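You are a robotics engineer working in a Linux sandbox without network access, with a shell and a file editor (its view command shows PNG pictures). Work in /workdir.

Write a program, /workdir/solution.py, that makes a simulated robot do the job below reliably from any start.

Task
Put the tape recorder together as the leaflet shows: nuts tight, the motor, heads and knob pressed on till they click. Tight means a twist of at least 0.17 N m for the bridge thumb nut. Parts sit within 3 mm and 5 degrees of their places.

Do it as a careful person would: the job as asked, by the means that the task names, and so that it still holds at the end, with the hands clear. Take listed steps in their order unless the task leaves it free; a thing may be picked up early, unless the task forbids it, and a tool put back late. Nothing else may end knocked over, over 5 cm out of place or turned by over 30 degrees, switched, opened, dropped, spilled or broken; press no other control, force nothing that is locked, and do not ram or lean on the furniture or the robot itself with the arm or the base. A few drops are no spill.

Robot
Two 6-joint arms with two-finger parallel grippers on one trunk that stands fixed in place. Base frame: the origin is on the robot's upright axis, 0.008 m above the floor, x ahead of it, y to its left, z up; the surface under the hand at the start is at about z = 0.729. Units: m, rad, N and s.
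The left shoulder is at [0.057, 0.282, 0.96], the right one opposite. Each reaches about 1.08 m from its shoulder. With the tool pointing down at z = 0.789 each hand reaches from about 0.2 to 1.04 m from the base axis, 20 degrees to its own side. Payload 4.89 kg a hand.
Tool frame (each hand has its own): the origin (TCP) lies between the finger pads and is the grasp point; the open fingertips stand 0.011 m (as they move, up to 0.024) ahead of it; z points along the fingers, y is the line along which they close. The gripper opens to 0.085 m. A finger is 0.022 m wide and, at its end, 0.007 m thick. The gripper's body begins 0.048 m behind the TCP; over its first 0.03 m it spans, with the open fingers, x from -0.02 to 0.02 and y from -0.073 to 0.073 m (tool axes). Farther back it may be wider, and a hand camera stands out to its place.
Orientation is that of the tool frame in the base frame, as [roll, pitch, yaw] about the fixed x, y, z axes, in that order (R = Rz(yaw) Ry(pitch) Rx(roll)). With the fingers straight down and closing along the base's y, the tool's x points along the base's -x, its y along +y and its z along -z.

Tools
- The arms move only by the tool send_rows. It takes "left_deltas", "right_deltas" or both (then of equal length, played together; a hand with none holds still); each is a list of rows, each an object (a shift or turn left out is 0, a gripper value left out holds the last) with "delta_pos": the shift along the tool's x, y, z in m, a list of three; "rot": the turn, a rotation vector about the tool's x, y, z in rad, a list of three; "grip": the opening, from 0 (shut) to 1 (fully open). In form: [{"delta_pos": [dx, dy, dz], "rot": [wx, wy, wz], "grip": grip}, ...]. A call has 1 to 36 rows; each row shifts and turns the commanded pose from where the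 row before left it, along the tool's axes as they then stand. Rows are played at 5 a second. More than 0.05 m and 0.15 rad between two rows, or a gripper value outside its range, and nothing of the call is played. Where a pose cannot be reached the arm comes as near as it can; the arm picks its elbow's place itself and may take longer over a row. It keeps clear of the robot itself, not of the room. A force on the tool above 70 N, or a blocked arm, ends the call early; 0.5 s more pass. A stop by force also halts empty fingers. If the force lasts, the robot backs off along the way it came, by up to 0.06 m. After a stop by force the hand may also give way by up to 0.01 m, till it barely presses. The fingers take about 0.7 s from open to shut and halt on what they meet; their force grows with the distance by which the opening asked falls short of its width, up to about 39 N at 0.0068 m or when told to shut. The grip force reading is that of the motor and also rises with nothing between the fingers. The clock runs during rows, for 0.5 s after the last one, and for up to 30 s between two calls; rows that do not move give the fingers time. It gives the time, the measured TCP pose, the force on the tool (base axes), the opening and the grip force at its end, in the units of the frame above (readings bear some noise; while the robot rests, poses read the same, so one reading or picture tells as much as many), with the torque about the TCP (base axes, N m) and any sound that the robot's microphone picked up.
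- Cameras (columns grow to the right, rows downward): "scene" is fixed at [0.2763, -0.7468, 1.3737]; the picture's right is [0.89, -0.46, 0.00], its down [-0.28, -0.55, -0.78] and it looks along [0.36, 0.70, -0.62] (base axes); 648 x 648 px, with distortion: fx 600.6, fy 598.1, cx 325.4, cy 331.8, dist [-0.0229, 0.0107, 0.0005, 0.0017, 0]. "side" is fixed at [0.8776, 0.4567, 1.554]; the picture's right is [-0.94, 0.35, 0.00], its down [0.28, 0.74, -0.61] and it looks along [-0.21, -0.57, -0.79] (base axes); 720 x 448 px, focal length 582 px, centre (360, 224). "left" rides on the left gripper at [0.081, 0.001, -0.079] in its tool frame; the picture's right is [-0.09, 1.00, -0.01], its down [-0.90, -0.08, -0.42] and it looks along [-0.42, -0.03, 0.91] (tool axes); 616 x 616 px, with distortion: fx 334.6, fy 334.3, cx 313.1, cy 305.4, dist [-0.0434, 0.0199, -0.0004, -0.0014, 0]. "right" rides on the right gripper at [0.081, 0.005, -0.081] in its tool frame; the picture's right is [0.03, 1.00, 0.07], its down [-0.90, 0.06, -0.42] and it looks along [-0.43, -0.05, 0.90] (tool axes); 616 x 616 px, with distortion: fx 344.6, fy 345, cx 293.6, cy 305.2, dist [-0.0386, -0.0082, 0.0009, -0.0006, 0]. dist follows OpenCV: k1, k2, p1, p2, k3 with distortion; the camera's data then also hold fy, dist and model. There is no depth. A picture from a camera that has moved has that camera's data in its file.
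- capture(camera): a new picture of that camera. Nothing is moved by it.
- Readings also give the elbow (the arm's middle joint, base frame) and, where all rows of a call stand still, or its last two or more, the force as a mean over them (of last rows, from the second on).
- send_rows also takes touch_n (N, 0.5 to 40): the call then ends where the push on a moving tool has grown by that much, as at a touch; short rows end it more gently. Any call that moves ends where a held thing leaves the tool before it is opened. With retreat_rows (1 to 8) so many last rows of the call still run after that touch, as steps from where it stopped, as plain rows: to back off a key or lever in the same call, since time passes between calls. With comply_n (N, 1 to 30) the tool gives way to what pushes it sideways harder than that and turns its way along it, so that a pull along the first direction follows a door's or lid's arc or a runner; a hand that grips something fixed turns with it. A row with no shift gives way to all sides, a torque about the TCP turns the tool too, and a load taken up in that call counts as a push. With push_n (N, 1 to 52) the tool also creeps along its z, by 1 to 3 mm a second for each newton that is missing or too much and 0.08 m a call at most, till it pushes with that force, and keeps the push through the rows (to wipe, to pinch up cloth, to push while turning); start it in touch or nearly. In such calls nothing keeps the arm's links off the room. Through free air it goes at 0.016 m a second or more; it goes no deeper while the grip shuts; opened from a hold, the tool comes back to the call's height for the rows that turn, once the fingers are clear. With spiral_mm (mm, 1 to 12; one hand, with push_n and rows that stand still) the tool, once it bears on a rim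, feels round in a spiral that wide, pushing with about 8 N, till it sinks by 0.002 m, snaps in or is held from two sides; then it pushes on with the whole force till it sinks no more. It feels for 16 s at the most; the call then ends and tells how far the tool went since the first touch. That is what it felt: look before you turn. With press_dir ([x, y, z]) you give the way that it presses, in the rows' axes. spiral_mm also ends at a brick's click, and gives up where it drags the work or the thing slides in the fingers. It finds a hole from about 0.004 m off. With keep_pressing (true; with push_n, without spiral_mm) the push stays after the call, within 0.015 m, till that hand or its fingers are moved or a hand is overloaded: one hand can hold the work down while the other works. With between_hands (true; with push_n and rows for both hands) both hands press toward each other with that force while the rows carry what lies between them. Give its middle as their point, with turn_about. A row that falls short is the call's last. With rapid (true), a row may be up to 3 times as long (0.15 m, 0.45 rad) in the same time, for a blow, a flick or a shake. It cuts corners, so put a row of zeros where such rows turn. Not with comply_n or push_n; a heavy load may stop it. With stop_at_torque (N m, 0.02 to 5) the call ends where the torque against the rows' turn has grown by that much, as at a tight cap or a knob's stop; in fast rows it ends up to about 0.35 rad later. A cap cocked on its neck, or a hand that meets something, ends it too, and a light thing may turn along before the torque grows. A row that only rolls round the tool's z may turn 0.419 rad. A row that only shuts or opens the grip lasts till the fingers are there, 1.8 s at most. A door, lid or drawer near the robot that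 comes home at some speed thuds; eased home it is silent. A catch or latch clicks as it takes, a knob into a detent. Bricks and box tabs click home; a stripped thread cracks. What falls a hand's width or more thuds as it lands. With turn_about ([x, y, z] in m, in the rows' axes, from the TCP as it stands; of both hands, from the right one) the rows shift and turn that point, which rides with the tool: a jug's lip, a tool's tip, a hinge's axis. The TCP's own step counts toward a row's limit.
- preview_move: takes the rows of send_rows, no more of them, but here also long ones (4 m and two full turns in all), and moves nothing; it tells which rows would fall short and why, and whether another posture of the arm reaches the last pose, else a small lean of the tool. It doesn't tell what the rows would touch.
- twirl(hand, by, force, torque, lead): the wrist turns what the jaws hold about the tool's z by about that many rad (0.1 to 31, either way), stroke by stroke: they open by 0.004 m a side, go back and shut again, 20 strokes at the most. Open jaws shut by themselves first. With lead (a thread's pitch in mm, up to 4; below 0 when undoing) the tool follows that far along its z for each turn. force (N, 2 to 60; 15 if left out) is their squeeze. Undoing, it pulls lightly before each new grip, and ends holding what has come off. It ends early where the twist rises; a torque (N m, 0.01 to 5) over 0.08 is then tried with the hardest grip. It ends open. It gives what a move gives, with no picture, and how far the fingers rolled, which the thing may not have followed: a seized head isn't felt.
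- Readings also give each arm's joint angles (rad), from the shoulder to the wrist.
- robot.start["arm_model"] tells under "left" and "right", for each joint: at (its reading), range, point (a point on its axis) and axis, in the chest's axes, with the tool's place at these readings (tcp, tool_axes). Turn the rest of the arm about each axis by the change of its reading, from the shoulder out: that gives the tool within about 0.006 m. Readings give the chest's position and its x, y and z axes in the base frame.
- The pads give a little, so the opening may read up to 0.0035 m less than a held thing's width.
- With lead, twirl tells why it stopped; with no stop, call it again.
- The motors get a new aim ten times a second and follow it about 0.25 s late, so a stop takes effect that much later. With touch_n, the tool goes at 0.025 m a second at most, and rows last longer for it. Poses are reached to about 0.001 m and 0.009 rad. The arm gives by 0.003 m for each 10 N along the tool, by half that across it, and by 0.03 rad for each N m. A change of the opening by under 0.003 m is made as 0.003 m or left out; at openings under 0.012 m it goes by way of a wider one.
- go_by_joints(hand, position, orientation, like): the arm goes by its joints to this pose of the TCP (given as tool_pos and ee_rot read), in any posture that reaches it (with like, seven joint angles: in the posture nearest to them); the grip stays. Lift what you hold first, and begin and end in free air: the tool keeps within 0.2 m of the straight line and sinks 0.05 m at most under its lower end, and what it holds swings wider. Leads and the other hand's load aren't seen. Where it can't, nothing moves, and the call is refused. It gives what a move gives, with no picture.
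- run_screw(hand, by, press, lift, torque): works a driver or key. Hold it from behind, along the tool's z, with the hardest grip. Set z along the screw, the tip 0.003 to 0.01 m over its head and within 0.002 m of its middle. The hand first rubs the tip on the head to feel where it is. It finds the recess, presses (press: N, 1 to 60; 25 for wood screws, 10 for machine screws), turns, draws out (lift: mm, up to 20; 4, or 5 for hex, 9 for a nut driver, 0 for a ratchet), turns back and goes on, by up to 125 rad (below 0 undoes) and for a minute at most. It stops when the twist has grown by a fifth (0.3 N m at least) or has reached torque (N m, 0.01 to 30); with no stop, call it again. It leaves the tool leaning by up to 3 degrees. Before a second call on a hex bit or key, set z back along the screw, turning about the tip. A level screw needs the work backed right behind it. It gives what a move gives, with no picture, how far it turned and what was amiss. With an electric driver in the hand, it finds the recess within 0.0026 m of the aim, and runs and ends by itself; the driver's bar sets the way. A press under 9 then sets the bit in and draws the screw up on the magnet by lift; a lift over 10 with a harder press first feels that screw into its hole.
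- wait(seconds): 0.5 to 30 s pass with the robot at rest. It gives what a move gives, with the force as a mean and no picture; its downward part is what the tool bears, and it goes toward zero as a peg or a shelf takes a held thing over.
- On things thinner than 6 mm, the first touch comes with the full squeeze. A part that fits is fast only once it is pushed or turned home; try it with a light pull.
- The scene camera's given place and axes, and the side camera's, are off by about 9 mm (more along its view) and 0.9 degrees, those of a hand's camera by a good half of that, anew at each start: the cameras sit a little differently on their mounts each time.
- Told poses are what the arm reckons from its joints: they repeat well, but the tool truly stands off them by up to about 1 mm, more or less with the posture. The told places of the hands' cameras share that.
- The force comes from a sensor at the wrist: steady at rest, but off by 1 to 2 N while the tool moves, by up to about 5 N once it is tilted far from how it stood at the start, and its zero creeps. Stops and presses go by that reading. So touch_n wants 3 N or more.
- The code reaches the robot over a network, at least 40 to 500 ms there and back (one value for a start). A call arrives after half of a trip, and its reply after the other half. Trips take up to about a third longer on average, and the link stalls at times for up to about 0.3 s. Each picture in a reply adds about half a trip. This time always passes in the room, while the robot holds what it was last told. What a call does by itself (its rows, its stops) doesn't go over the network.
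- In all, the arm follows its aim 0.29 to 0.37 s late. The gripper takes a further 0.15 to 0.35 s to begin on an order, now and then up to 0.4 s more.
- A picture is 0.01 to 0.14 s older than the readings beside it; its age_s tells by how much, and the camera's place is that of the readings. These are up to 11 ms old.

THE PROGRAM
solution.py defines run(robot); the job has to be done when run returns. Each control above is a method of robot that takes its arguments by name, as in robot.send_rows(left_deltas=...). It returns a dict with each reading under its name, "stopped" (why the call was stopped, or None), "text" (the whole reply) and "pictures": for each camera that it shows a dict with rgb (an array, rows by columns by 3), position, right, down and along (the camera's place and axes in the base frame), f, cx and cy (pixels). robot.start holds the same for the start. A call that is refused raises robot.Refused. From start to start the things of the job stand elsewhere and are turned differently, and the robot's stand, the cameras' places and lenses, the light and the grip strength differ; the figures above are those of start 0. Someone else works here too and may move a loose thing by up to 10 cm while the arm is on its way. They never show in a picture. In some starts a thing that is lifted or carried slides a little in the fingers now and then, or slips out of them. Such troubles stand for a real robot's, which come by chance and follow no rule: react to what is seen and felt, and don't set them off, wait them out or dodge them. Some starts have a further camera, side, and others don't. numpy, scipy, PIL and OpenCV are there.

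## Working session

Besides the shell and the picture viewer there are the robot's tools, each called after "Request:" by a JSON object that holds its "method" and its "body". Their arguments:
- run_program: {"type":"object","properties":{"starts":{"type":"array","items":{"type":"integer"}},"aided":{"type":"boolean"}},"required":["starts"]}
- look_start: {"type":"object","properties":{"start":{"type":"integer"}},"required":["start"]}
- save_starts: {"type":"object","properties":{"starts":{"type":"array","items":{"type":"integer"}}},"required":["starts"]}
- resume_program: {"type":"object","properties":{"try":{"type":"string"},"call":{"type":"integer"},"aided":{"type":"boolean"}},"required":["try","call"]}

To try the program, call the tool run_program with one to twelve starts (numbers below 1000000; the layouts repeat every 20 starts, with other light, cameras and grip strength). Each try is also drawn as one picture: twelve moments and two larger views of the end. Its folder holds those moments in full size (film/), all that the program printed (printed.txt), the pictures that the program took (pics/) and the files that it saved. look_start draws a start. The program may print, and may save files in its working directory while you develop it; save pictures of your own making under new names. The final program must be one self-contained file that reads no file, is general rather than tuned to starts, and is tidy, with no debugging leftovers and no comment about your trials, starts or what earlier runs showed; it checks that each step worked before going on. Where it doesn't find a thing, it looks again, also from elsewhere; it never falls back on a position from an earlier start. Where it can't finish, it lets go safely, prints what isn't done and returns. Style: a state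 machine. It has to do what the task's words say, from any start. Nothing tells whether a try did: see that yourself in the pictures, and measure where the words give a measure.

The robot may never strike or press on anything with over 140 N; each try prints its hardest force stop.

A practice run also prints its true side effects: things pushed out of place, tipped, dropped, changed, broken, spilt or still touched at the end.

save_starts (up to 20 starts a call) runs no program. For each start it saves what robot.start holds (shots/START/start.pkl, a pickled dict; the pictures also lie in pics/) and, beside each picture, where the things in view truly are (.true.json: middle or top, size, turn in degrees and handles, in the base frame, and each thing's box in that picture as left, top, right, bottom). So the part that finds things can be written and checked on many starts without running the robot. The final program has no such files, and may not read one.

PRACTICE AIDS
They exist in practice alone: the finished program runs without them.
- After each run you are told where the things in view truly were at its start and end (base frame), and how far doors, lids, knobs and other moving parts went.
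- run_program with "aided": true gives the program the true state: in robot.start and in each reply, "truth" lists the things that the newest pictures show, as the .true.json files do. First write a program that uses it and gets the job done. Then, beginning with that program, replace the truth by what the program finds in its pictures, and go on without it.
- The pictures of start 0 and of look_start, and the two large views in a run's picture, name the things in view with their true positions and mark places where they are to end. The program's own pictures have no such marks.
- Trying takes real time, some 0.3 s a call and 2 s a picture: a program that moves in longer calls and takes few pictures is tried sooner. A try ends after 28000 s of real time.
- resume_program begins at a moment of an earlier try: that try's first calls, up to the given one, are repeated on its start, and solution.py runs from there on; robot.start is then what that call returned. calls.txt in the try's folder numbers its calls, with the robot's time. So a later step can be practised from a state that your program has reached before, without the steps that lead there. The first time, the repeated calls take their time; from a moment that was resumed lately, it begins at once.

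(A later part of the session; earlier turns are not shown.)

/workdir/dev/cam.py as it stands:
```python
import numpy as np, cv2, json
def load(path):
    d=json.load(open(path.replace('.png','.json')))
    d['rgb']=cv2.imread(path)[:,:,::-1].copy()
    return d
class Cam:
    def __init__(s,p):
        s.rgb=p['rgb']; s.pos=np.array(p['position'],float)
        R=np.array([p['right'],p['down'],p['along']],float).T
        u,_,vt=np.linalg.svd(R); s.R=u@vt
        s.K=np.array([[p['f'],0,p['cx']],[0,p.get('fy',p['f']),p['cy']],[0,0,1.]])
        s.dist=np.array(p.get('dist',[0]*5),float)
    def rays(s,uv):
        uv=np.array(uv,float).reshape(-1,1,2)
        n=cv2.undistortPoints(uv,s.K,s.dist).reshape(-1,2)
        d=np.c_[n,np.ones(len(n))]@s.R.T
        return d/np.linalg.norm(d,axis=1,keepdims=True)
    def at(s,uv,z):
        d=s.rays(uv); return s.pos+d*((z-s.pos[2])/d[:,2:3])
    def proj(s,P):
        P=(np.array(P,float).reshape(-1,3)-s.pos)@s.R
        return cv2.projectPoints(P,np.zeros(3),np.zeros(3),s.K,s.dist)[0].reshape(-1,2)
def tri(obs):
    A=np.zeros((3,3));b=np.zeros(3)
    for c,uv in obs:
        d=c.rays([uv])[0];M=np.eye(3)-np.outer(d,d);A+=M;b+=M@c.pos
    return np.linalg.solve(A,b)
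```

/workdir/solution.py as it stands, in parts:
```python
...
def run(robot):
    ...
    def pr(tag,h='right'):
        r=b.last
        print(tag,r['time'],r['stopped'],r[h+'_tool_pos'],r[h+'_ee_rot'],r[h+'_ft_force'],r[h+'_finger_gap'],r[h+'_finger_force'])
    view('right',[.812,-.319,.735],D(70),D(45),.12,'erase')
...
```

View /workdir/v/a.png

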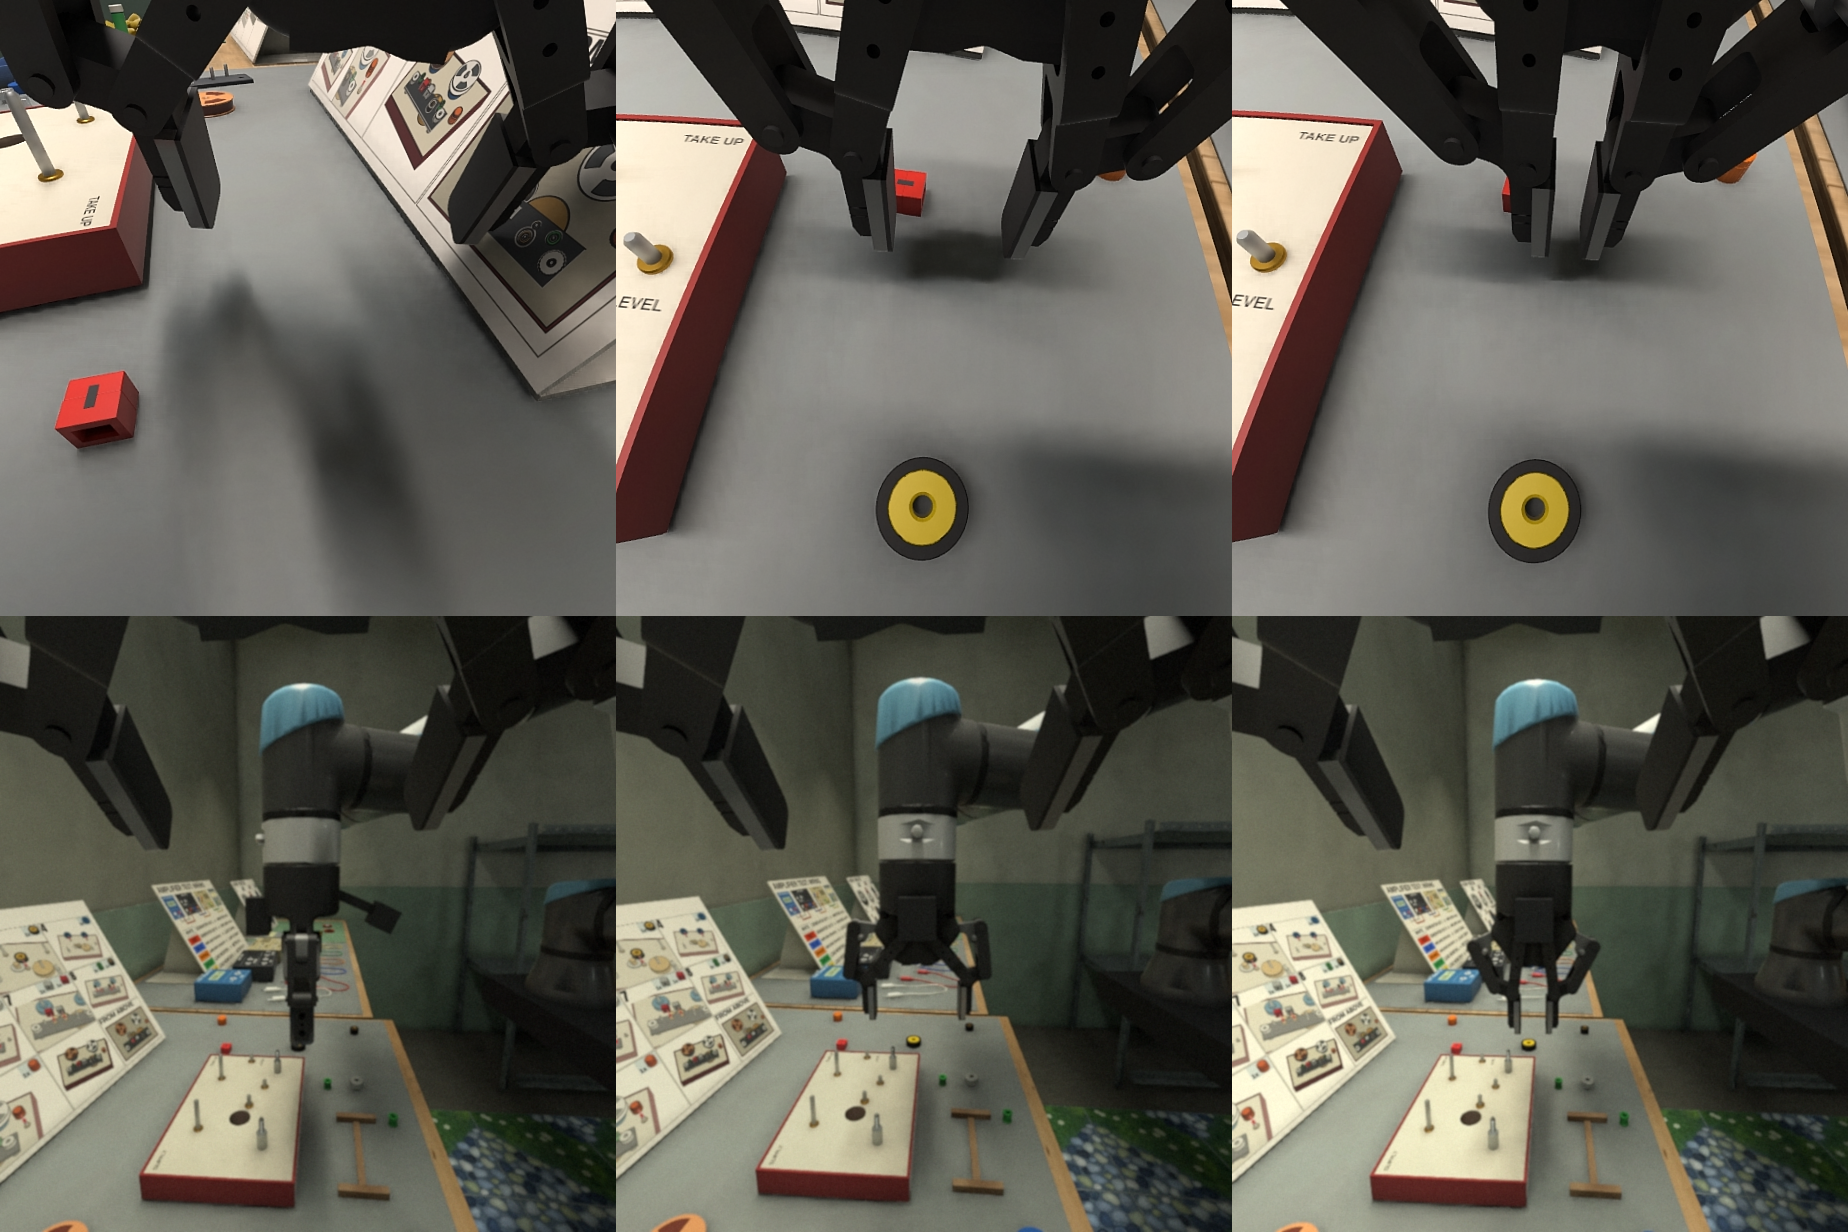

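```bash
cd /workdir && cat > dev/m1.py <<'EOF'
import sys; sys.path.insert(0,'dev')
from cam import *
import pickle
from scipy.optimize import least_squares
from scipy.spatial.transform import Rotation as Rot
np.set_printoptions(precision=2,suppress=True,linewidth=200)
L=pickle.load(open('runs/003_start0/log.pkl','rb'))
def px(i,u,v,r=230,s=800):
    p=L[i]['pic'];u%=s;v%=s
    return (int(p['cx'])+r-(u+.5)/s*2*r-.5,int(p['cy'])+r-(v+.5)/s*2*r-.5)
F={'supbase':[(294,304),(1080,284),(299,1142),(1162,1096)],'suptip':[(277,241),(1057,260),(289,1060),(1157,1010)],
'takbase':[(541,313),(1346,296),(530,1146),(1396,1187)],'taktip':[(565,253),(1379,273),(540,1061),(1423,1094)],
'hole':[(338,412),(1134,409),(336,1209),(1138,1182)],'idlbase':[(395,430),(1191,433),(393,1217),(1177,1214)],'idltip':[(394,413),(1190,434),(392,1182),(1176,1181)],
'flybase':[(507,473),(1296,474),(510,1246),(1264,1300)],'flytip':[(513,463),(1301,478),(513,1219),(1267,1276)],
'knobbase':[(674,398),(1467,397),None,(1514,1318)],'knobtip':[(687,385),(1482,398),(678,1167),(1528,1293)],
'Ltip':[(168,464),(979,520),(162,1172),(945,1107)],'Rtip':[(657,486),(1431,538),(663,1181),(1403,1321)],
'Lsh':[(187,483),(998,509),(176,1225),(961,1151)],'Rsh':[(636,503),(1411,525),(647,1236),(1387,1367)],
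'FL':[(52,609),(896,597),None,(801,1214)],'FR':[(764,642),(1501,621),None,None],'BL':[None,None,(181,1103),(1089,1016)]}
ids=[0,1,6,8]
def cams(x):
    cs=[]
    for i in ids:
        c=Cam(L[i]['pic']);c.pos=c.pos+c.R@x[:3]*1e-3;c.R=c.R@Rot.from_rotvec(x[3:]*1e-3).as_matrix();cs.append(c)
    return cs
def res(x,out=None):
    cs=cams(x);r=[]
    for k,o in F.items():
        ob=[(c,px(i,*p)) for c,i,p in zip(cs,ids,o) if p]
        P=tri(ob)
        if out is not None: out[k]=P
        r+=[c.proj(P)[0]-uv for c,uv in ob]
    return np.r_[np.concatenate(r),x/10]
s=least_squares(res,np.zeros(6));print(s.x,np.std(s.fun))
o={};res(s.x,o)
ex=o['FR']-o['FL'];a=np.arctan2(ex[1],ex[0]);print(np.degrees(a),np.linalg.norm(ex))
R=Rot.from_rotvec([0,0,a]).as_matrix();c=(o['FR']+o['BL'])/2;c[2]=0.729;print(c*1000)
sc=np.linalg.norm(ex)/.23
for k,P in o.items(): print(k,(P-c)@R*1000/sc)
L4=pickle.load(open('runs/004_start0/log.pkl','rb'))
for i,pts in ((7,[(245,899),(245,934),(268,934),(262,865),(338,865),(338,912),(364,920),(390,934),(401,912),(378,897),(284,935),(321,935),(291,1005),(317,1005),(291,1046),(313,1046),(260,740),(300,684)]),(8,[(898,897),(936,897),(936,936),(847,924),(990,924),(845,975),(990,975),(861,990),(864,1012),(869,1019),(877,1019)]),(9,[(1481,940),(1584,940),(1468,962),(1597,962),(1487,993),(1508,1005),(1510,1026),(1514,1033),(1521,1033)])):
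    c=Cam(L4[i]['pic']);rd=L4[i]['read'];P=np.array(rd['right_tool_pos']);R=Rot.from_euler('xyz',rd['right_ee_rot']).as_matrix()
    uv=np.array([(615-u%616,615-v%616) for u,v in pts]);d=c.rays(uv);X=c.pos+d*((P[1]-c.pos[1])/d[:,1:2])
    print(i,np.round((X-P)@R*1000).astype(int).tolist())
EOF
python3 dev/m1.py
```

```text
[ 6.56  0.02 -9.95  0.57 -6.08  2.91] 0.4211472847654285
-92.61382813193639 0.2172106714085615
[ 669.76 -163.39  729.  ]
supbase [-51.9   47.15  31.89]
suptip [-52.32  47.61  69.45]
takbase [47.49 47.   31.99]
taktip [47.14 47.22 70.32]
hole [-30.22   1.29  30.54]
idlbase [-8.6  -6.41 33.37]
idltip [-8.91 -5.95 47.83]
flybase [ 31.31 -20.41  32.51]
flytip [ 31.21 -20.44  43.81]
knobbase [94.57 10.93 33.77]
knobtip [94.16 10.48 45.77]
Ltip [-73.82 -34.24  68.43]
Rtip [ 68.33 -34.5   69.07]
Lsh [-73.98 -34.26  49.91]
Rsh [ 69.06 -34.25  49.62]
FL [-118.02  -73.54   30.8 ]
FR [111.96 -73.54  33.39]
BL [-111.96   73.54   37.61]
7 [[-56, 1, -119], [-58, 0, -84], [-35, 0, -84], [-39, 1, -151], [34, 1, -151], [34, 1, -105], [60, 1, -97], [86, 1, -83], [96, 1, -105], [73, 1, -120], [-19, 0, -83], [18, 0, -82], [-13, 0, -9], [14, 0, -9], [-13, 0, 37], [10, 0, 37], [-39, 1, -264], [-2, 2, -311]]
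8 [[0, -20, -117], [0, 17, -116], [0, 17, -78], [0, -71, -90], [0, 71, -90], [0, -75, -37], [0, 73, -37], [0, -60, -21], [0, -57, 4], [0, -52, 12], [0, -44, 12]]
9 [[0, -54, -75], [0, 49, -75], [0, -67, -53], [0, 63, -53], [0, -49, -20], [0, -28, -7], [0, -26, 17], [0, -22, 24], [0, -14, 24]]
```

Request:
{"method": "save_starts", "body": {"starts": [20,21,27,34,40,47]}}

```text
shots/20: start.pkl, pics/000_scene.true.json, pics/000_right.true.json, pics/000_left.true.json, pics/000_side.true.json
shots/21: start.pkl, pics/000_scene.true.json, pics/000_right.true.json, pics/000_left.true.json, pics/000_side.true.json
shots/27: start.pkl, pics/000_scene.true.json, pics/000_right.true.json, pics/000_left.true.json, pics/000_side.true.json
shots/34: start.pkl, pics/000_scene.true.json, pics/000_right.true.json, pics/000_left.true.json, pics/000_side.true.json
shots/40: start.pkl, pics/000_scene.true.json, pics/000_right.true.json, pics/000_left.true.json, pics/000_side.true.json
shots/47: start.pkl, pics/000_scene.true.json, pics/000_right.true.json, pics/000_left.true.json, pics/000_side.true.json
```

```bash
cd /workdir && python3 -c "
import json,glob
for i in (0,20,40,1,21,7,27,47,14,34):
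    d={}
    for f in glob.glob(f'/workdir/shots/{i}/pics/*.true.json'):
        for t in json.load(open(f))['things']:
            d[(t['name'],tuple(t['centre']))]=t
    print(i,[(t['name'][-6:],t['centre'],t['size'][0],t['yaw'],t['tilt']) for k,t in sorted(d.items()) if k[0] in ('tape recorder case','head bridge','play head')])
"
```

```text
0 [('bridge', [0.794, 0.11, 0.738], 0.155, 4.0, 0), ('y head', [0.615, 0.095, 0.735], 0.016, 7.0, 90), ('r case', [0.676, -0.162, 0.762], 0.214, -93.0, 0)]
20 [('bridge', [0.794, 0.11, 0.738], 0.155, 4.0, 0), ('y head', [0.615, 0.095, 0.735], 0.016, 7.0, 90), ('r case', [0.676, -0.162, 0.762], 0.214, -93.0, 0)]
40 [('bridge', [0.794, 0.11, 0.738], 0.155, 4.0, 0), ('y head', [0.615, 0.095, 0.735], 0.016, 7.0, 90), ('r case', [0.676, -0.162, 0.762], 0.214, -93.0, 0)]
1 [('bridge', [0.482, 0.148, 0.762], 0.163, -76.0, 0), ('y head', [0.754, 0.042, 0.749], 0.016, -178.0, 90), ('r case', [0.636, 0.173, 0.778], 0.225, -77.0, 0)]
21 [('bridge', [0.482, 0.148, 0.762], 0.163, -76.0, 0), ('y head', [0.754, 0.042, 0.749], 0.016, -178.0, 90), ('r case', [0.636, 0.173, 0.778], 0.225, -77.0, 0)]
7 [('bridge', [0.619, 0.007, 0.759], 0.17, 103.0, 20), ('y head', [0.676, -0.293, 0.747], 0.017, 137.0, 90), ('r case', [0.771, 0.051, 0.777], 0.234, -60.0, 0)]
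27 [('bridge', [0.619, 0.007, 0.759], 0.17, 103.0, 20), ('y head', [0.676, -0.293, 0.747], 0.017, 137.0, 90), ('r case', [0.771, 0.051, 0.777], 0.234, -60.0, 0)]
47 [('bridge', [0.619, 0.007, 0.759], 0.17, 103.0, 20), ('y head', [0.676, -0.293, 0.747], 0.017, 137.0, 90), ('r case', [0.771, 0.051, 0.777], 0.234, -60.0, 0)]
14 [('bridge', [0.673, -0.083, 0.751], 0.166, -109.0, 0), ('y head', [0.688, 0.235, 0.739], 0.017, 31.0, 90), ('r case', [0.843, -0.082, 0.768], 0.23, -21.0, 0)]
34 [('bridge', [0.673, -0.083, 0.751], 0.166, -109.0, 0), ('y head', [0.688, 0.235, 0.739], 0.017, 31.0, 90), ('r case', [0.843, -0.082, 0.768], 0.23, -21.0, 0)]
```

```bash
cd /workdir && mkdir -p parts && cat > parts/10_geometry.py <<'EOF'
"""Assembles the tape recorder in the order of its leaflet.

Every part is known as a few cylinders and boxes. Their outlines are fitted to the pictures of the hand cameras, which
gives each pose; the job itself is the state machine at the end of this file.
"""
import itertools
import time
from dataclasses import dataclass, field
from enum import Enum, auto

import cv2
import numpy as np
from scipy.spatial import cKDTree
from scipy.spatial.transform import Rotation

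MM = 0.001
DEG = np.pi / 180
X, Y, UP = np.eye(3)


# ---------------------------------------------------------------------------------------------------------- geometry

def pose(position=(0, 0, 0), axes=np.eye(3)):
    result = np.eye(4)
    result[:3, :3] = axes
    result[:3, 3] = position
    return result


def turn(vector):
    """The rotation matrix of a rotation vector."""
    return cv2.Rodrigues(np.asarray(vector, float))[0]


def turn_vector(axes):
    return Rotation.from_matrix(axes).as_rotvec()


def inverse(frame):
    return pose(-frame[:3, :3].T @ frame[:3, 3], frame[:3, :3].T)


def apply(frame, points):
    return np.asarray(points) @ frame[:3, :3].T + frame[:3, 3]


def shifted(frame, shift):
    return pose(frame[:3, 3] + shift, frame[:3, :3])


def unit(vectors):
    return vectors / np.maximum(np.linalg.norm(vectors, axis=-1, keepdims=True), 1e-12)


def heading(vector):
    return np.arctan2(vector[1], vector[0])


def wrapped(angle):
    return (angle + np.pi) % (2 * np.pi) - np.pi


def angle_between(first, second):
    return np.arccos(np.clip(unit(first) @ unit(second), -1, 1))


def apart(first, second):
    """The level distance of two points."""
    return np.hypot(first[0] - second[0], first[1] - second[1])


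def tool_axes(yaw, lean=0.0):
    """The tool pointing down with its camera looking toward yaw; a positive lean tips the fingers that way too."""
    return turn(UP * yaw) @ turn(-Y * lean) @ np.diag([-1.0, 1.0, -1.0])

EOF
cat > parts/20_shape.py <<'EOF'

# ------------------------------------------------------------------------------------------------------------ shapes

@dataclass
class Round:
    """An upright cylinder, in mm; without height it is a mark or a hole's mouth."""
    radius: float
    bottom: float
    top: float
    paint: str
    x: float = 0.0
    y: float = 0.0


@dataclass
class Block:
    """A box, in mm; flat in one direction it is a mark or a socket's mouth."""
    length: float
    width: float
    bottom: float
    top: float
    paint: str
    x: float = 0.0
    y: float = 0.0


class Shape:
    """A rigid thing made of rounds and blocks, scaled to metres."""

    def __init__(self, pieces, scale=1.0):
        size = scale * MM
        self.pieces = pieces
        self.is_round = np.array([isinstance(piece, Round) for piece in pieces])
        self.middles = size * np.array([(piece.x, piece.y, (piece.bottom + piece.top) / 2) for piece in pieces])
        self.halves = size * np.array([
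            (*((piece.radius, piece.radius) if is_round else (piece.length / 2, piece.width / 2)),
             (piece.top - piece.bottom) / 2) for piece, is_round in zip(pieces, self.is_round)])
        self.solid = self.halves.min(axis=1) > 0
        self.height = (self.middles + self.halves)[:, 2].max()
        self.radius = self.halves[:, :2].max()
        self.middle = UP * self.height / 2
        edges = [self._rims(i) if self.is_round[i] else self._borders(i) for i in range(len(pieces))]
        self.edge_points, self.edge_ways = (np.vstack(column) for column in zip(*edges))

    def _rims(self, index):
        radius, _, half = self.halves[index]
        count = int(np.clip(round(self.pieces[index].radius / 3) * 8, 16, 40))
        angles = np.arange(count) * 2 * np.pi / count
        outward = np.column_stack([np.cos(angles), np.sin(angles), 0 * angles])
        levels = (-half, half) if half > 0 else (0.0,)
        points = [self.middles[index] + radius * outward + UP * level for level in levels]
        return np.vstack(points), np.tile(np.cross(UP, outward), (len(levels), 1))

    def _borders(self, index):
        half = self.halves[index]
        points, ways = [], []
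        for axis in np.flatnonzero(half):
            count = int(np.clip(round(np.sqrt(half[axis] / MM)) * 2, 2, 24))
            for corner in itertools.product(*[{0.0} if i == axis else {-half[i], half[i]} for i in range(3)]):
                steps = (2 * np.arange(count) + 1 - count) / (count + 0.5) * half[axis]
                points.append(self.middles[index] + corner + np.outer(steps, np.eye(3)[axis]))
                ways.append(np.tile(np.eye(3)[axis], (count, 1)))
        return np.vstack(points), np.vstack(ways)

    def edges(self, eye):
        """Points and directions of all edges, with the flanks that the cylinders show to the eye."""
        tall = self.is_round & (self.halves[:, 2] > 1.6 * MM)
        middles, halves = self.middles[tall], self.halves[tall]
        toward = (eye - middles) * (1, 1, 0)
        cosine = np.minimum(halves[:, :1] / np.maximum(np.linalg.norm(toward, axis=1, keepdims=True), 1e-9), 1)
        toward = unit(toward)
        flanks = [middles + halves[:, :1] * (cosine * toward + side * np.sqrt(1 - cosine ** 2) * np.cross(UP, toward))
                  + UP * halves[:, 2:] * level for side in (-1, 1) for level in (-0.72, -0.36, 0, 0.36, 0.72)]
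        return np.vstack([self.edge_points, *flanks]), np.vstack([self.edge_ways, np.tile(UP, (10 * len(middles), 1))])

    def hides(self, points, eye, margin=-0.1 * MM):
        """Which points the solid pieces, grown by the margin, hide from the eye."""
        halves, is_round = self.halves[self.solid] + margin, self.is_round[self.solid]
        start = points[:, None] - self.middles[self.solid]
        ray = (eye - points)[:, None] + 1e-12
        first, second = (-halves - start) / ray, (halves - start) / ray
        enter, leave = np.minimum(first, second).max(axis=2), np.maximum(first, second).min(axis=2)
        level = (ray[..., :2] ** 2).sum(axis=2)
        nearest = -(start[..., :2] * ray[..., :2]).sum(axis=2) / level
        chord = np.sqrt(np.maximum(nearest ** 2 - ((start[..., :2] ** 2).sum(axis=2) - halves[:, 0] ** 2) / level, 0))
        enter = np.where(is_round, np.maximum(enter, nearest - chord), enter)
        leave = np.where(is_round, np.minimum(leave, nearest + chord), leave)
        return (np.minimum(leave, 1) > np.maximum(enter, 0)).any(axis=1)

    def distances(self, points):
        """The distance of each point from each solid piece, below zero inside it."""
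        offset = np.abs(points[:, None] - self.middles[self.solid])
        outside = offset - self.halves[self.solid]
        is_round = self.is_round[self.solid]
        outside[:, is_round, 0] = np.hypot(offset[:, is_round, 0], offset[:, is_round, 1]) \
            - self.halves[self.solid][is_round, 0]
        outside[:, is_round, 1] = -1
        return np.linalg.norm(np.maximum(outside, 0), axis=2) + np.minimum(outside.max(axis=2), 0)


def tip_reach(gap):
    """How far the fingertips stand ahead of the TCP at an opening; they swing on links of 57 mm."""
    return np.sqrt(0.057 ** 2 - ((gap - 0.0127) / 2) ** 2) - 0.0326


def finger_pieces(gap):
    half, tip = gap / 2 / MM, tip_reach(gap) / MM
    pieces = []
    for side in (-1, 1):
        pieces += [Block(22, 7.5, tip - 38, tip, 'black', y=side * (half + 3.75)),
                   Block(16, 14, tip - 38, tip - 7, 'black', y=side * (half + 7)),
                   Block(28, 38, tip - 52, tip - 36, 'black', y=side * (half + 19))]
    return pieces + [Block(40, 150, -95, tip - 48, 'black')]

EOF
cat > dev/view0.py <<'EOF'

class View:
    def __init__(self, picture, tool, gap, fix):
        self.image = cv2.GaussianBlur(np.asarray(picture['rgb'], np.float32), (0, 0), 0.7)
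        axes = np.column_stack([picture['right'], picture['down'], picture['along']])
        self.told = pose(picture['position'], Rotation.from_matrix(axes).as_matrix())
        self.frame = self.told @ fix
        self.focal = np.array([picture['f'], picture.get('fy', picture['f'])])
        self.centre = np.array([picture['cx'], picture['cy']])
        self.lens = np.asarray(picture.get('dist', np.zeros(5)), float)
        self.tool=tool; self.gap=gap
        self.fingers=Shape(finger_pieces(gap))
    def pixels(self, points):
        depth = np.maximum(points[..., 2], 1e-3)
        x, y = np.clip(points[..., 0] / depth, -1.5, 1.5), np.clip(points[..., 1] / depth, -1.5, 1.5)
        k1, k2, p1, p2, k3 = self.lens
        square = x * x + y * y
        radial = 1 + square * (k1 + square * (k2 + square * k3))
        return np.stack([x * radial + 2 * p1 * x * y + p2 * (square + 2 * x * x),
                         y * radial + 2 * p2 * x * y + p1 * (square + 2 * y * y)], axis=-1) * self.focal + self.centre
    def project(self, points):
        return self.pixels(apply(inverse(self.frame), points))
    def sample(self, pixels):
        flat=np.asarray(pixels,np.float32).reshape(len(pixels),-1,2)
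        return cv2.remap(self.image,flat,None,cv2.INTER_CUBIC,borderMode=cv2.BORDER_REPLICATE).reshape(*pixels.shape[:-1],3)
    def snap(self, uv, normal, reach):
        steps=np.arange(-reach-1,reach+1.01,.5)
        along=normal[:,::-1]*(1,-1)
        pts=uv[:,None,None]+steps[None,:,None,None]*normal[:,None,None]+np.array([-1,0,1])[None,None,:,None]*along[:,None,None]
        prof=self.sample(pts).mean(axis=2)
        sl=np.linalg.norm(prof[:,2:]-prof[:,:-2],axis=2)
        a,b,c=sl[:,:-2],sl[:,1:-1],sl[:,2:];t=steps[2:-2]
        val=np.where((b>=a)&(b>c),np.sqrt(b)*np.exp(-.7*(t/reach)**2),0)
        k=val.argmax(axis=1);i=np.arange(len(uv))
        a,b,c=a[i,k],b[i,k],c[i,k]
        off=t[k]+.25*(a-c)/np.minimum(a-2*b+c,-1e-6)
        w=np.where(val[i,k]>0,b*b/(b*b+64),0)
        return np.where(w>0,off,0),w
EOF
cat > dev/meas.py <<'EOF'
import sys,pickle
exec(open('parts/10_geometry.py').read());exec(open('parts/20_shape.py').read());exec(open('dev/view0.py').read())
np.set_printoptions(precision=2,suppress=True,linewidth=200)
def mkview(l,fix=np.eye(4)):
    h=l['hand'];r=l['read']
    v=View(l['pic'],pose(r[h+'_tool_pos'],Rotation.from_euler('xyz',r[h+'_ee_rot']).as_matrix()),r[h+'_finger_gap'],fix);v.hand=h;v.raw=l['pic']['rgb'];return v
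def small(x): return pose(np.array(x[:3])*MM,turn(np.array(x[3:6])*MM))
def fit(P,sig,build,views,reaches,verbose=True):
    """P dict of params; build(P,i)->(Shape, camera-from-object)."""
    keys=[k for k in P if sig.get(k,0)>0];P0=dict(P)
    for reach in reaches:
        H=np.diag([1/sig[k]**2 for k in keys]);g=np.array([(P0[k]-P[k])/sig[k]**2 for k in keys]);allr=[];allw=[]
        for i,v in enumerate(views):
            def pts(Q):
                sh,T=build(Q,i);eye=inverse(T)[:3,3];p,w=sh.edges(eye);return sh,T,eye,p,w
            sh,T,eye,p,w=pts(P)
            uv=v.pixels(apply(T,p));d=v.pixels(apply(T,p+w*1e-4))-uv;n=unit(d)[:,::-1]*(1,-1)
            TT=inverse(v.tool)@v.frame
            ok=~sh.hides(p,eye)&(uv>8).all(1)&(uv<607).all(1)
            if not getattr(v,'own',False): ok&=~v.fingers.hides(apply(TT@T,p),TT[:3,3],4*MM)
            if not ok.any(): continue
            off,wt=v.snap(uv[ok],n[ok],reach)
            wt=wt/(1+(off/(reach*.3))**2)
            J=np.zeros((ok.sum(),len(keys)))
            for j,k in enumerate(keys):
                if k.startswith('v') and k[1].isdigit() and not k.startswith('v%d_'%i): continue
                Q=dict(P);Q[k]+=1e-4;_,T2,_,p2,_=pts(Q)
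                if len(p2)==len(p): J[:,j]=((v.pixels(apply(T2,p2))-uv)*n).sum(1)[ok]/1e-4
            H+=J.T@(J*wt[:,None])/.25;g+=J.T@(wt*off)/.25;allr.append(off);allw.append(wt)
            v.dbg=(uv[ok],n[ok],off,wt)
        dx=np.linalg.solve(H,g)
        for k,d in zip(keys,dx): P[k]+=d
        r=np.concatenate(allr);w=np.concatenate(allw)
    if verbose: print('rms',np.sqrt((w*r*r).sum()/w.sum()),w.mean())
    return P
def draw(v,size=600,pad=12):
    uv,n,off,wt=v.dbg;c=(uv.min(0)+uv.max(0))/2;r=(uv.max(0)-uv.min(0)).max()/2+pad;s=size/2/r
    M=np.array([[-s,0,size/2+s*c[0]],[0,-s,size/2+s*c[1]]])
    im=cv2.warpAffine(v.raw[:,:,::-1].copy(),M,(size,size),flags=cv2.INTER_CUBIC)
    im=(255*(im/255.)**.75).astype(np.uint8)
    for p,w in zip(uv@M[:,:2].T+M[:,2],wt): cv2.circle(im,tuple(np.round(p*16).astype(int)),20,(0,255,0) if w>.3 else (255,0,255),-1,cv2.LINE_AA,4)
    return im
def show(P): print({k:round(float(x),2) for k,x in P.items() if not(k[0]=='v' and k[1].isdigit())})
EOF
cat > dev/m2.py <<'EOF'
exec(open('dev/meas.py').read())
L=pickle.load(open('runs/003_start0/log.pkl','rb'))
views=[mkview(l) for l in L if l['tag']=='case']
S=.9315
G=dict(W=160,H=30,dl=224,dw=154,dz=30.5,sx=-50,sy=43,tx=50,ty=43,hx=-28,hy=-3,hr=13,ix=-6.3,iy=-10.5,fx=34,fy=-25,kx=97.5,ky=6.5,lx=-71.5,ly=-39,rx=71.5,ry=-39,cr=5.7,ch=32.5,pr=2.5,sh=70,ih=46,fh=42,kh=44,kr=2.6,kc=32.5,br=5.7,bh=50,tr=3,th=68)
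def pieces(p):
    o=[Block(230,p['W'],0,p['H'],'red'),Block(p['dl'],p['dw'],p['dz'],p['dz'],'cream'),Round(p['hr'],p['dz'],p['dz'],'red',p['hx'],p['hy'])]
    for a,h,r,c in(('s','sh','pr','ch'),('t','sh','pr','ch'),('i','ih','pr','ch'),('f','fh','pr','ch'),('k','kh','kr','kc')):
        o+=[Round(p['cr'],p['dz'],p[c],'brass',p[a+'x'],p[a+'y']),Round(p[r],p[c],p[h],'gray',p[a+'x'],p[a+'y'])]
    for a in 'lr': o+=[Round(p['br'],p['dz'],p['bh'],'gray',p[a+'x'],p[a+'y']),Round(p['tr'],p['bh'],p['th'],'gray',p[a+'x'],p[a+'y'])]
    return o
P=dict(G,x=676,y=-162,z=729,yaw=-92.7,s=S*100)
sig=dict(x=5,y=5,z=.3,yaw=2,s=.1)
for h in('left','right'):
    for j in range(6): P[h+str(j)]=0;sig[h+str(j)]=6 if j<3 else 10
for i in range(len(views)):
    for j in range(6): P['v%d_%d'%(i,j)]=0;sig['v%d_%d'%(i,j)]=.5 if j<3 else 1
cache={}
def build(p,i):
    key=tuple(p[k] for k in G)+(p['s'],)
    if key not in cache: cache[key]=Shape(pieces(p),p['s']/100)
    v=views[i]
    C=v.told@small([p[v.hand+str(j)] for j in range(6)])@small([p['v%d_%d'%(i,j)] for j in range(6)])
    return cache[key],inverse(C)@pose(np.array([p['x'],p['y'],p['z']])*MM,turn(UP*p['yaw']*DEG))
fit(P,sig,build,views,[16,16,12,12,8,8,6,6,4,4]);show(P)
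sig.update({k:1 for k in G})
fit(P,sig,build,views,[4,4,3,3,2,2,2,1.5,1.5]);show(P)
for i,v in enumerate(views): print(v.hand,v.told[:3,:3]@[P['v%d_%d'%(i,j)] for j in range(3)],v.told[:3,:3]@[P['v%d_%d'%(i,j)] for j in range(3,6)])
pickle.dump(P,open('dev/case_fit.pkl','wb'))
cv2.imwrite('v/a.png',np.hstack([draw(views[i],900) for i in (1,8)]))
EOF
time python3 dev/m2.py
```

```text
rms 0.898359832930242 0.5825286778388057
{'W': 160.0, 'H': 30.0, 'dl': 224.0, 'dw': 154.0, 'dz': 30.5, 'sx': -50.0, 'sy': 43.0, 'tx': 50.0, 'ty': 43.0, 'hx': -28.0, 'hy': -3.0, 'hr': 13.0, 'ix': -6.3, 'iy': -10.5, 'fx': 34.0, 'fy': -25.0, 'kx': 97.5, 'ky': 6.5, 'lx': -71.5, 'ly': -39.0, 'rx': 71.5, 'ry': -39.0, 'cr': 5.7, 'ch': 32.5, 'pr': 2.5, 'sh': 70.0, 'ih': 46.0, 'fh': 42.0, 'kh': 44.0, 'kr': 2.6, 'kc': 32.5, 'br': 5.7, 'bh': 50.0, 'tr': 3.0, 'th': 68.0, 'x': 674.14, 'y': -162.08, 'z': 729.41, 'yaw': -92.96, 's': 93.1, 'left0': -0.42, 'left1': -1.98, 'left2': -4.31, 'left3': 2.9, 'left4': -3.8, 'left5': -1.26, 'right0': 5.58, 'right1': -0.01, 'right2': -8.69, 'right3': 0.36, 'right4': -5.94, 'right5': 7.35}
rms 0.3333676658439417 0.5402731458166004
{'W': 160.27, 'H': 28.0, 'dl': 226.97, 'dw': 155.41, 'dz': 31.25, 'sx': -50.43, 'sy': 42.23, 'tx': 50.42, 'ty': 42.15, 'hx': -28.15, 'hy': -4.44, 'hr': 13.47, 'ix': -6.44, 'iy': -11.87, 'fx': 34.27, 'fy': -26.45, 'kx': 98.81, 'ky': 5.84, 'lx': -72.53, 'ly': -40.52, 'rx': 72.54, 'ry': -40.56, 'cr': 6.14, 'ch': 32.02, 'pr': 2.92, 'sh': 69.71, 'ih': 46.56, 'fh': 42.48, 'kh': 43.35, 'kr': 2.96, 'kc': 31.9, 'br': 5.9, 'bh': 51.76, 'tr': 2.98, 'th': 66.93, 'x': 675.28, 'y': -161.9, 'z': 729.45, 'yaw': -93.24, 's': 93.01, 'left0': 0.27, 'left1': -2.19, 'left2': -5.51, 'left3': 1.1, 'left4': -6.51, 'left5': 2.36, 'right0': 6.49, 'right1': -0.2, 'right2':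 -10.15, 'right3': -1.4, 'right4': -9.19, 'right5': 11.0}
right [ 0.14  0.04 -0.43] [0.66 0.71 0.18]
right [ 0.24  0.06 -0.32] [0.6  1.41 0.83]
right [-0.13  0.27 -0.06] [ 0.27  0.49 -0.97]
right [0.12 0.09 0.31] [ 1.19  2.26 -0.05]
right [-0.15 -0.49  0.02] [0.77 0.82 1.02]
right [ 0.53 -0.17  1.02] [ 3.77  3.06 -0.86]
right [-0.48 -0.04 -0.57] [ 0.36 -2.67 -0.16]
right [-0.67 -0.14  0.76] [ 0.49 -1.92  0.91]
right [-0.13 -0.23 -0.8 ] [ 1.82 -1.73 -1.13]
right [ 0.36 -0.26 -0.55] [0.8  2.07 0.18]
left [ 0.52 -0.01 -0.56] [0.39 0.76 0.66]
left [ 0.3  -0.09 -0.59] [0.53 0.75 0.08]
left [ 0.18  0.19 -0.08] [ 1.09  0.59 -1.07]
left [ 0.04 -0.26  0.13] [1.39 1.22 1.52]
left [-0.36  0.64  2.56] [ 4.9  -0.22  0.99]
left [-0.35  0.13 -0.96] [ 0.29 -3.08 -0.61]
left [-0.42  0.1   0.68] [ 0.02 -1.7   0.09]
left [-0.26  0.15 -1.13] [ 2.61 -3.53 -1.93]
left [ 0.53  0.05 -0.69] [-0.08  1.76  0.37]
real	0m10.496s
user	0m18.387s
sys	0m0.397s
```

View /workdir/v/a.png

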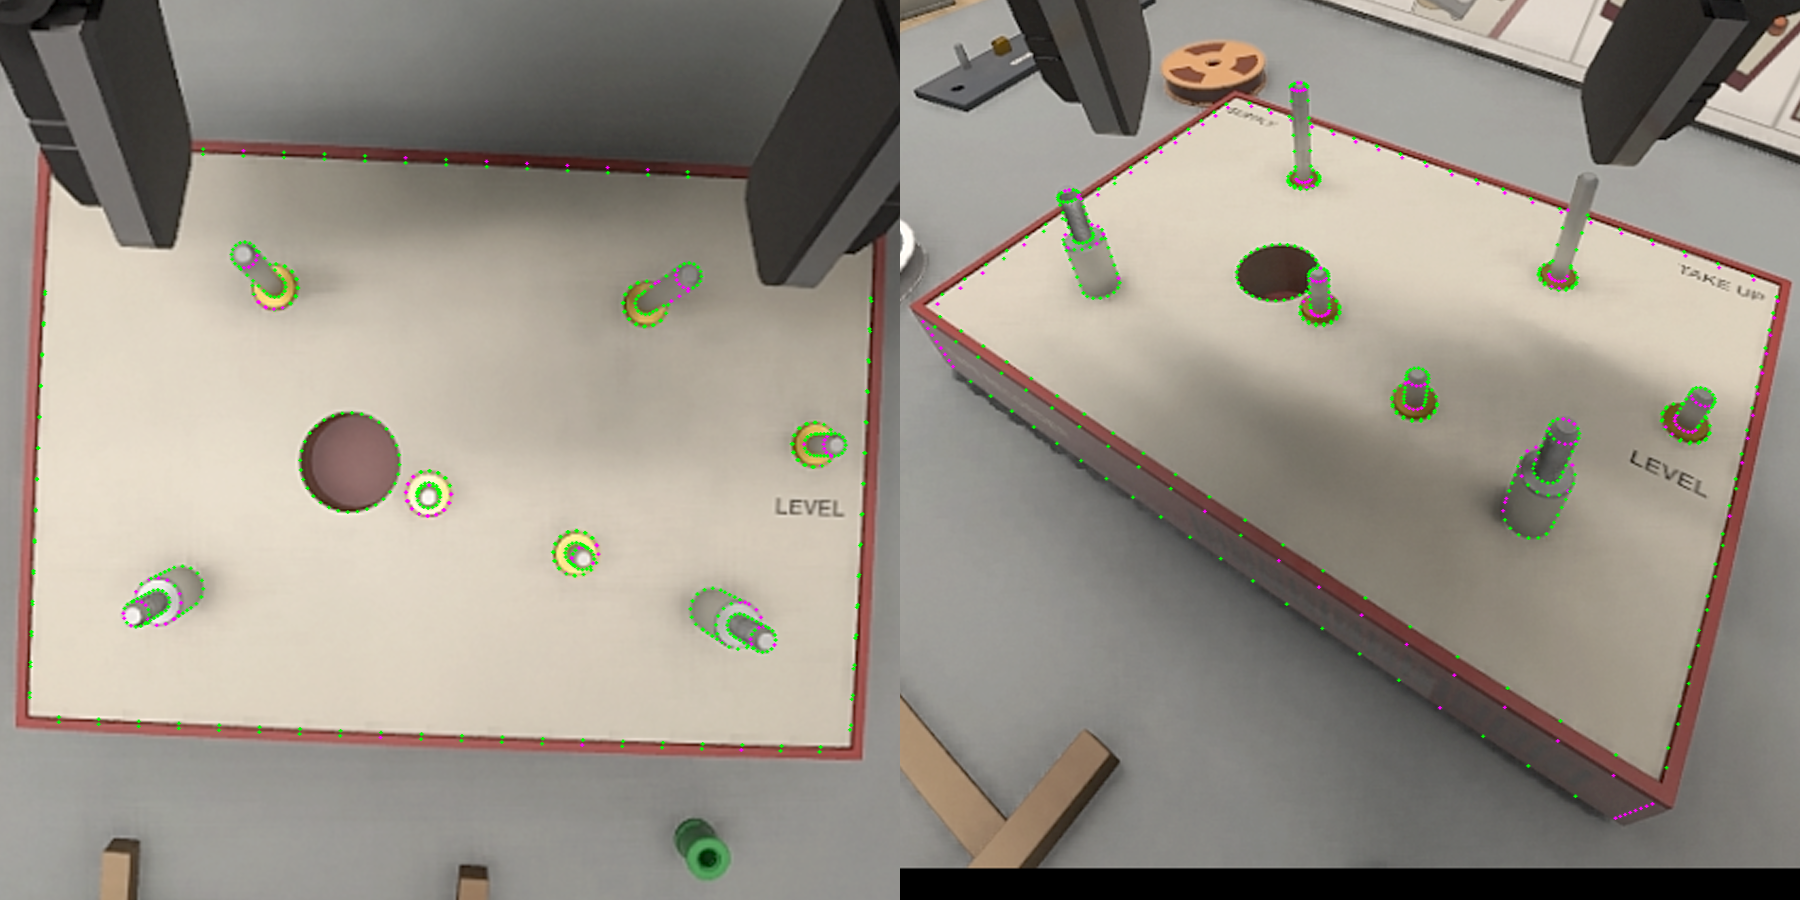

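```bash
cd /workdir && export OMP_NUM_THREADS=1 && sed -i "s/G=dict(W=160,H=30,dl=224,dw=154,dz=30.5,sx=-50,sy=43,tx=50,ty=43,hx=-28,hy=-3,hr=13,ix=-6.3,iy=-10.5,fx=34,fy=-25,kx=97.5,ky=6.5,lx=-71.5,ly=-39,rx=71.5,ry=-39,cr=5.7,ch=32.5,pr=2.5/G=dict(Ln=231,B=3,W=161,H=31.5,dl=224,dw=154,dz=30.5,sx=-50,sy=42,tx=50,ty=42,hx=-28,hy=-4,hr=13.3,ix=-6.3,iy=-11.5,fx=34,fy=-26,kx=98,ky=6,lx=-72,ly=-40,rx=72,ry=-40,cr=6,ch=32,pr=2.9/; s/Block(230,p\['W'\],0,p\['H'\],'red')/Block(p['Ln'],p['W'],p['H'],p['H'],'red')/; s/sig=dict(x=5,y=5,z=.3,yaw=2,s=.1)/sig=dict(x=5,y=5,z=5,yaw=2,s=3)/; s/sig.update({k:1 for k in G})/sig.update({k:1 for k in G if k not in('lx','rx','dz','sy','ty')})/" dev/m2.py && python3 dev/m2.py
```

```text
rms 0.7026701230106591 0.6799701633862468
{'Ln': 231.0, 'B': 3.0, 'W': 161.0, 'H': 31.5, 'dl': 224.0, 'dw': 154.0, 'dz': 30.5, 'sx': -50.0, 'sy': 42.0, 'tx': 50.0, 'ty': 42.0, 'hx': -28.0, 'hy': -4.0, 'hr': 13.3, 'ix': -6.3, 'iy': -11.5, 'fx': 34.0, 'fy': -26.0, 'kx': 98.0, 'ky': 6.0, 'lx': -72.0, 'ly': -40.0, 'rx': 72.0, 'ry': -40.0, 'cr': 6.0, 'ch': 32.0, 'pr': 2.9, 'sh': 70.0, 'ih': 46.0, 'fh': 42.0, 'kh': 44.0, 'kr': 2.6, 'kc': 32.5, 'br': 5.7, 'bh': 50.0, 'tr': 3.0, 'th': 68.0, 'x': 675.03, 'y': -162.01, 'z': 732.22, 'yaw': -93.31, 's': 91.64, 'left0': 0.54, 'left1': -2.67, 'left2': -1.91, 'left3': -5.39, 'left4': -8.22, 'left5': 2.9, 'right0': 6.46, 'right1': -0.2, 'right2': -6.45, 'right3': -4.93, 'right4': -10.28, 'right5': 11.4}
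rms 0.2915860926532509 0.6063013644278077
{'Ln': 231.95, 'B': 3.0, 'W': 160.84, 'H': 31.25, 'dl': 225.45, 'dw': 154.37, 'dz': 30.5, 'sx': -50.08, 'sy': 42.0, 'tx': 50.11, 'ty': 42.0, 'hx': -27.96, 'hy': -4.44, 'hr': 13.37, 'ix': -6.4, 'iy': -11.82, 'fx': 34.05, 'fy': -26.27, 'kx': 98.15, 'ky': 5.77, 'lx': -72.0, 'ly': -40.29, 'rx': 72.0, 'ry': -40.28, 'cr': 6.09, 'ch': 31.19, 'pr': 2.91, 'sh': 68.37, 'ih': 45.7, 'fh': 41.71, 'kh': 42.68, 'kr': 2.93, 'kc': 31.26, 'br': 5.84, 'bh': 50.87, 'tr': 2.95, 'th': 66.74, 'x': 674.98, 'y': -161.95, 'z': 731.86, 'yaw': -93.21, 's': 92.46, 'left0': 0.42, 'left1': -2.03, 'left2': -3.93, 'left3': -0.73, 'left4': -7.51, 'left5': 1.75, 'right0': 6.41, 'right1': 0.09, 'right2': -8.59, 'right3': -2.23, 'right4': -9.49, 'right5': 10.15}
right [-0.29  0.17 -0.04] [0.08 0.14 0.06]
right [ 0.12 -0.01 -0.02] [0.87 4.7  0.54]
right [0.07 0.05 0.21] [ 1.42  3.25 -0.7 ]
right [-0.04  0.2   0.19] [ 1.91  4.04 -0.74]
right [ 0.15 -0.4   0.2 ] [-0.42  3.69  0.67]
right [ 0.24  0.08 -0.49] [-1.77  5.18  0.72]
right [-0.1   0.01  0.02] [ 0.22 -2.17 -0.29]
right [-0.27 -0.16 -0.15] [ 0.87 -1.3   0.46]
right [-0.12 -0.11 -0.04] [ 1.6  -0.76 -0.7 ]
right [ 0.08 -0.1  -0.  ] [0.6  3.61 0.08]
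left [ 0.    0.04 -0.01] [0.39 0.12 0.17]
left [-0.01 -0.19  0.01] [0.97 2.57 0.  ]
left [ 0.35 -0.04  0.23] [ 2.25  3.44 -0.61]
left [ 0.05 -0.11  0.29] [0.12 2.61 0.97]
left [-0.04  0.05 -0.35] [-1.31  4.43  0.69]
left [0.11 0.1  0.  ] [ 0.42 -0.74 -0.55]
left [-0.17  0.04 -0.09] [ 0.64 -0.82  0.12]
left [-0.11  0.17 -0.07] [ 2.14 -1.04 -1.01]
left [-0.01  0.21  0.09] [-0.06  1.89  0.31]
```

```bash
cd /workdir && export OMP_NUM_THREADS=1 && sed -i "s/P0=dict(P)$/P0={k:(0 if k[0]=='v' and k[1].isdigit() else x) for k,x in P.items()}/" dev/meas.py && python3 dev/m2.py | tail -21
```

```text
rms 0.29345233512953295 0.6041021977993946
{'Ln': 232.11, 'B': 3.0, 'W': 160.97, 'H': 31.24, 'dl': 225.59, 'dw': 154.5, 'dz': 30.5, 'sx': -50.14, 'sy': 42.0, 'tx': 50.14, 'ty': 42.0, 'hx': -27.99, 'hy': -4.49, 'hr': 13.38, 'ix': -6.42, 'iy': -11.88, 'fx': 34.05, 'fy': -26.33, 'kx': 98.2, 'ky': 5.73, 'lx': -72.0, 'ly': -40.41, 'rx': 72.0, 'ry': -40.38, 'cr': 6.1, 'ch': 31.2, 'pr': 2.91, 'sh': 68.39, 'ih': 45.75, 'fh': 41.84, 'kh': 42.73, 'kr': 2.93, 'kc': 31.3, 'br': 5.84, 'bh': 50.98, 'tr': 2.96, 'th': 66.72, 'x': 675.34, 'y': -161.99, 'z': 731.1, 'yaw': -93.23, 's': 92.47, 'left0': 0.47, 'left1': -2.28, 'left2': -3.33, 'left3': -1.35, 'left4': -7.69, 'left5': 2.04, 'right0': 6.44, 'right1': -0.17, 'right2': -8.04, 'right3': -2.8, 'right4': -9.65, 'right5': 10.39}
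right [-0.09  0.11 -0.06] [0.21 0.47 0.23]
right [-0.06  0.03 -0.01] [0.56 1.66 0.59]
right [-0.09 -0.07  0.05] [ 1.1   1.19 -0.68]
right [-0.1   0.04  0.27] [ 1.29  1.83 -0.61]
right [-0.11 -0.25 -0.03] [-0.54  1.08  0.68]
right [ 0.06  0.02 -0.26] [-0.33  2.5   0.9 ]
right [-0.1   0.04  0.05] [-0.07 -0.64 -0.48]
right [0.11 0.07 0.01] [ 0.22 -0.18  0.14]
right [ 0.   -0.16  0.03] [ 0.63  0.42 -0.95]
right [-0.01 -0.09 -0.09] [0.37 1.3  0.11]
left [ 0.12  0.06 -0.04] [0.13 0.06 0.11]
left [-0.09 -0.09 -0.05] [0.34 0.53 0.11]
left [ 0.15 -0.24  0.06] [ 2.12  1.04 -0.49]
left [0.   0.12 0.11] [-0.3   1.01  0.79]
left [-0.09  0.08 -0.16] [-0.2   2.25  0.71]
left [ 0.01  0.08 -0.05] [ 0.16  0.22 -0.56]
left [0.2  0.07 0.09] [0.42 0.35 0.11]
left [0.03 0.07 0.08] [ 1.08  0.46 -1.07]
left [0.05 0.11 0.02] [0.12 0.68 0.44]
```

```bash
cd /workdir && python3 -c "
import pickle,cv2,numpy as np
L=pickle.load(open('runs/003_start0/log.pkl','rb'));L4=pickle.load(open('runs/004_start0/log.pkl','rb'))
def c(l,u,v,r):
    im=cv2.rotate(l['pic']['rgb'][:,:,::-1],cv2.ROTATE_180)
    im=cv2.getRectSubPix(im,(2*r,2*r),(u,v))
    return (255*(cv2.resize(im,(480,480),interpolation=cv2.INTER_CUBIC)/255.)**.6).astype(np.uint8)
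a=[c(L4[0],110,245,60),c(L4[0],50,140,60),c(L[6],450,330,50),c(L[6],110,420,50)]
b=[c(L4[1],190,170,80),c(L4[1],490,180,80),c(L4[3],335,195,100),c(L4[6],335,195,100)]
cv2.imwrite('v/a.png',np.vstack([np.hstack(a),np.hstack(b)]))
"
```

```text
(no output)
```

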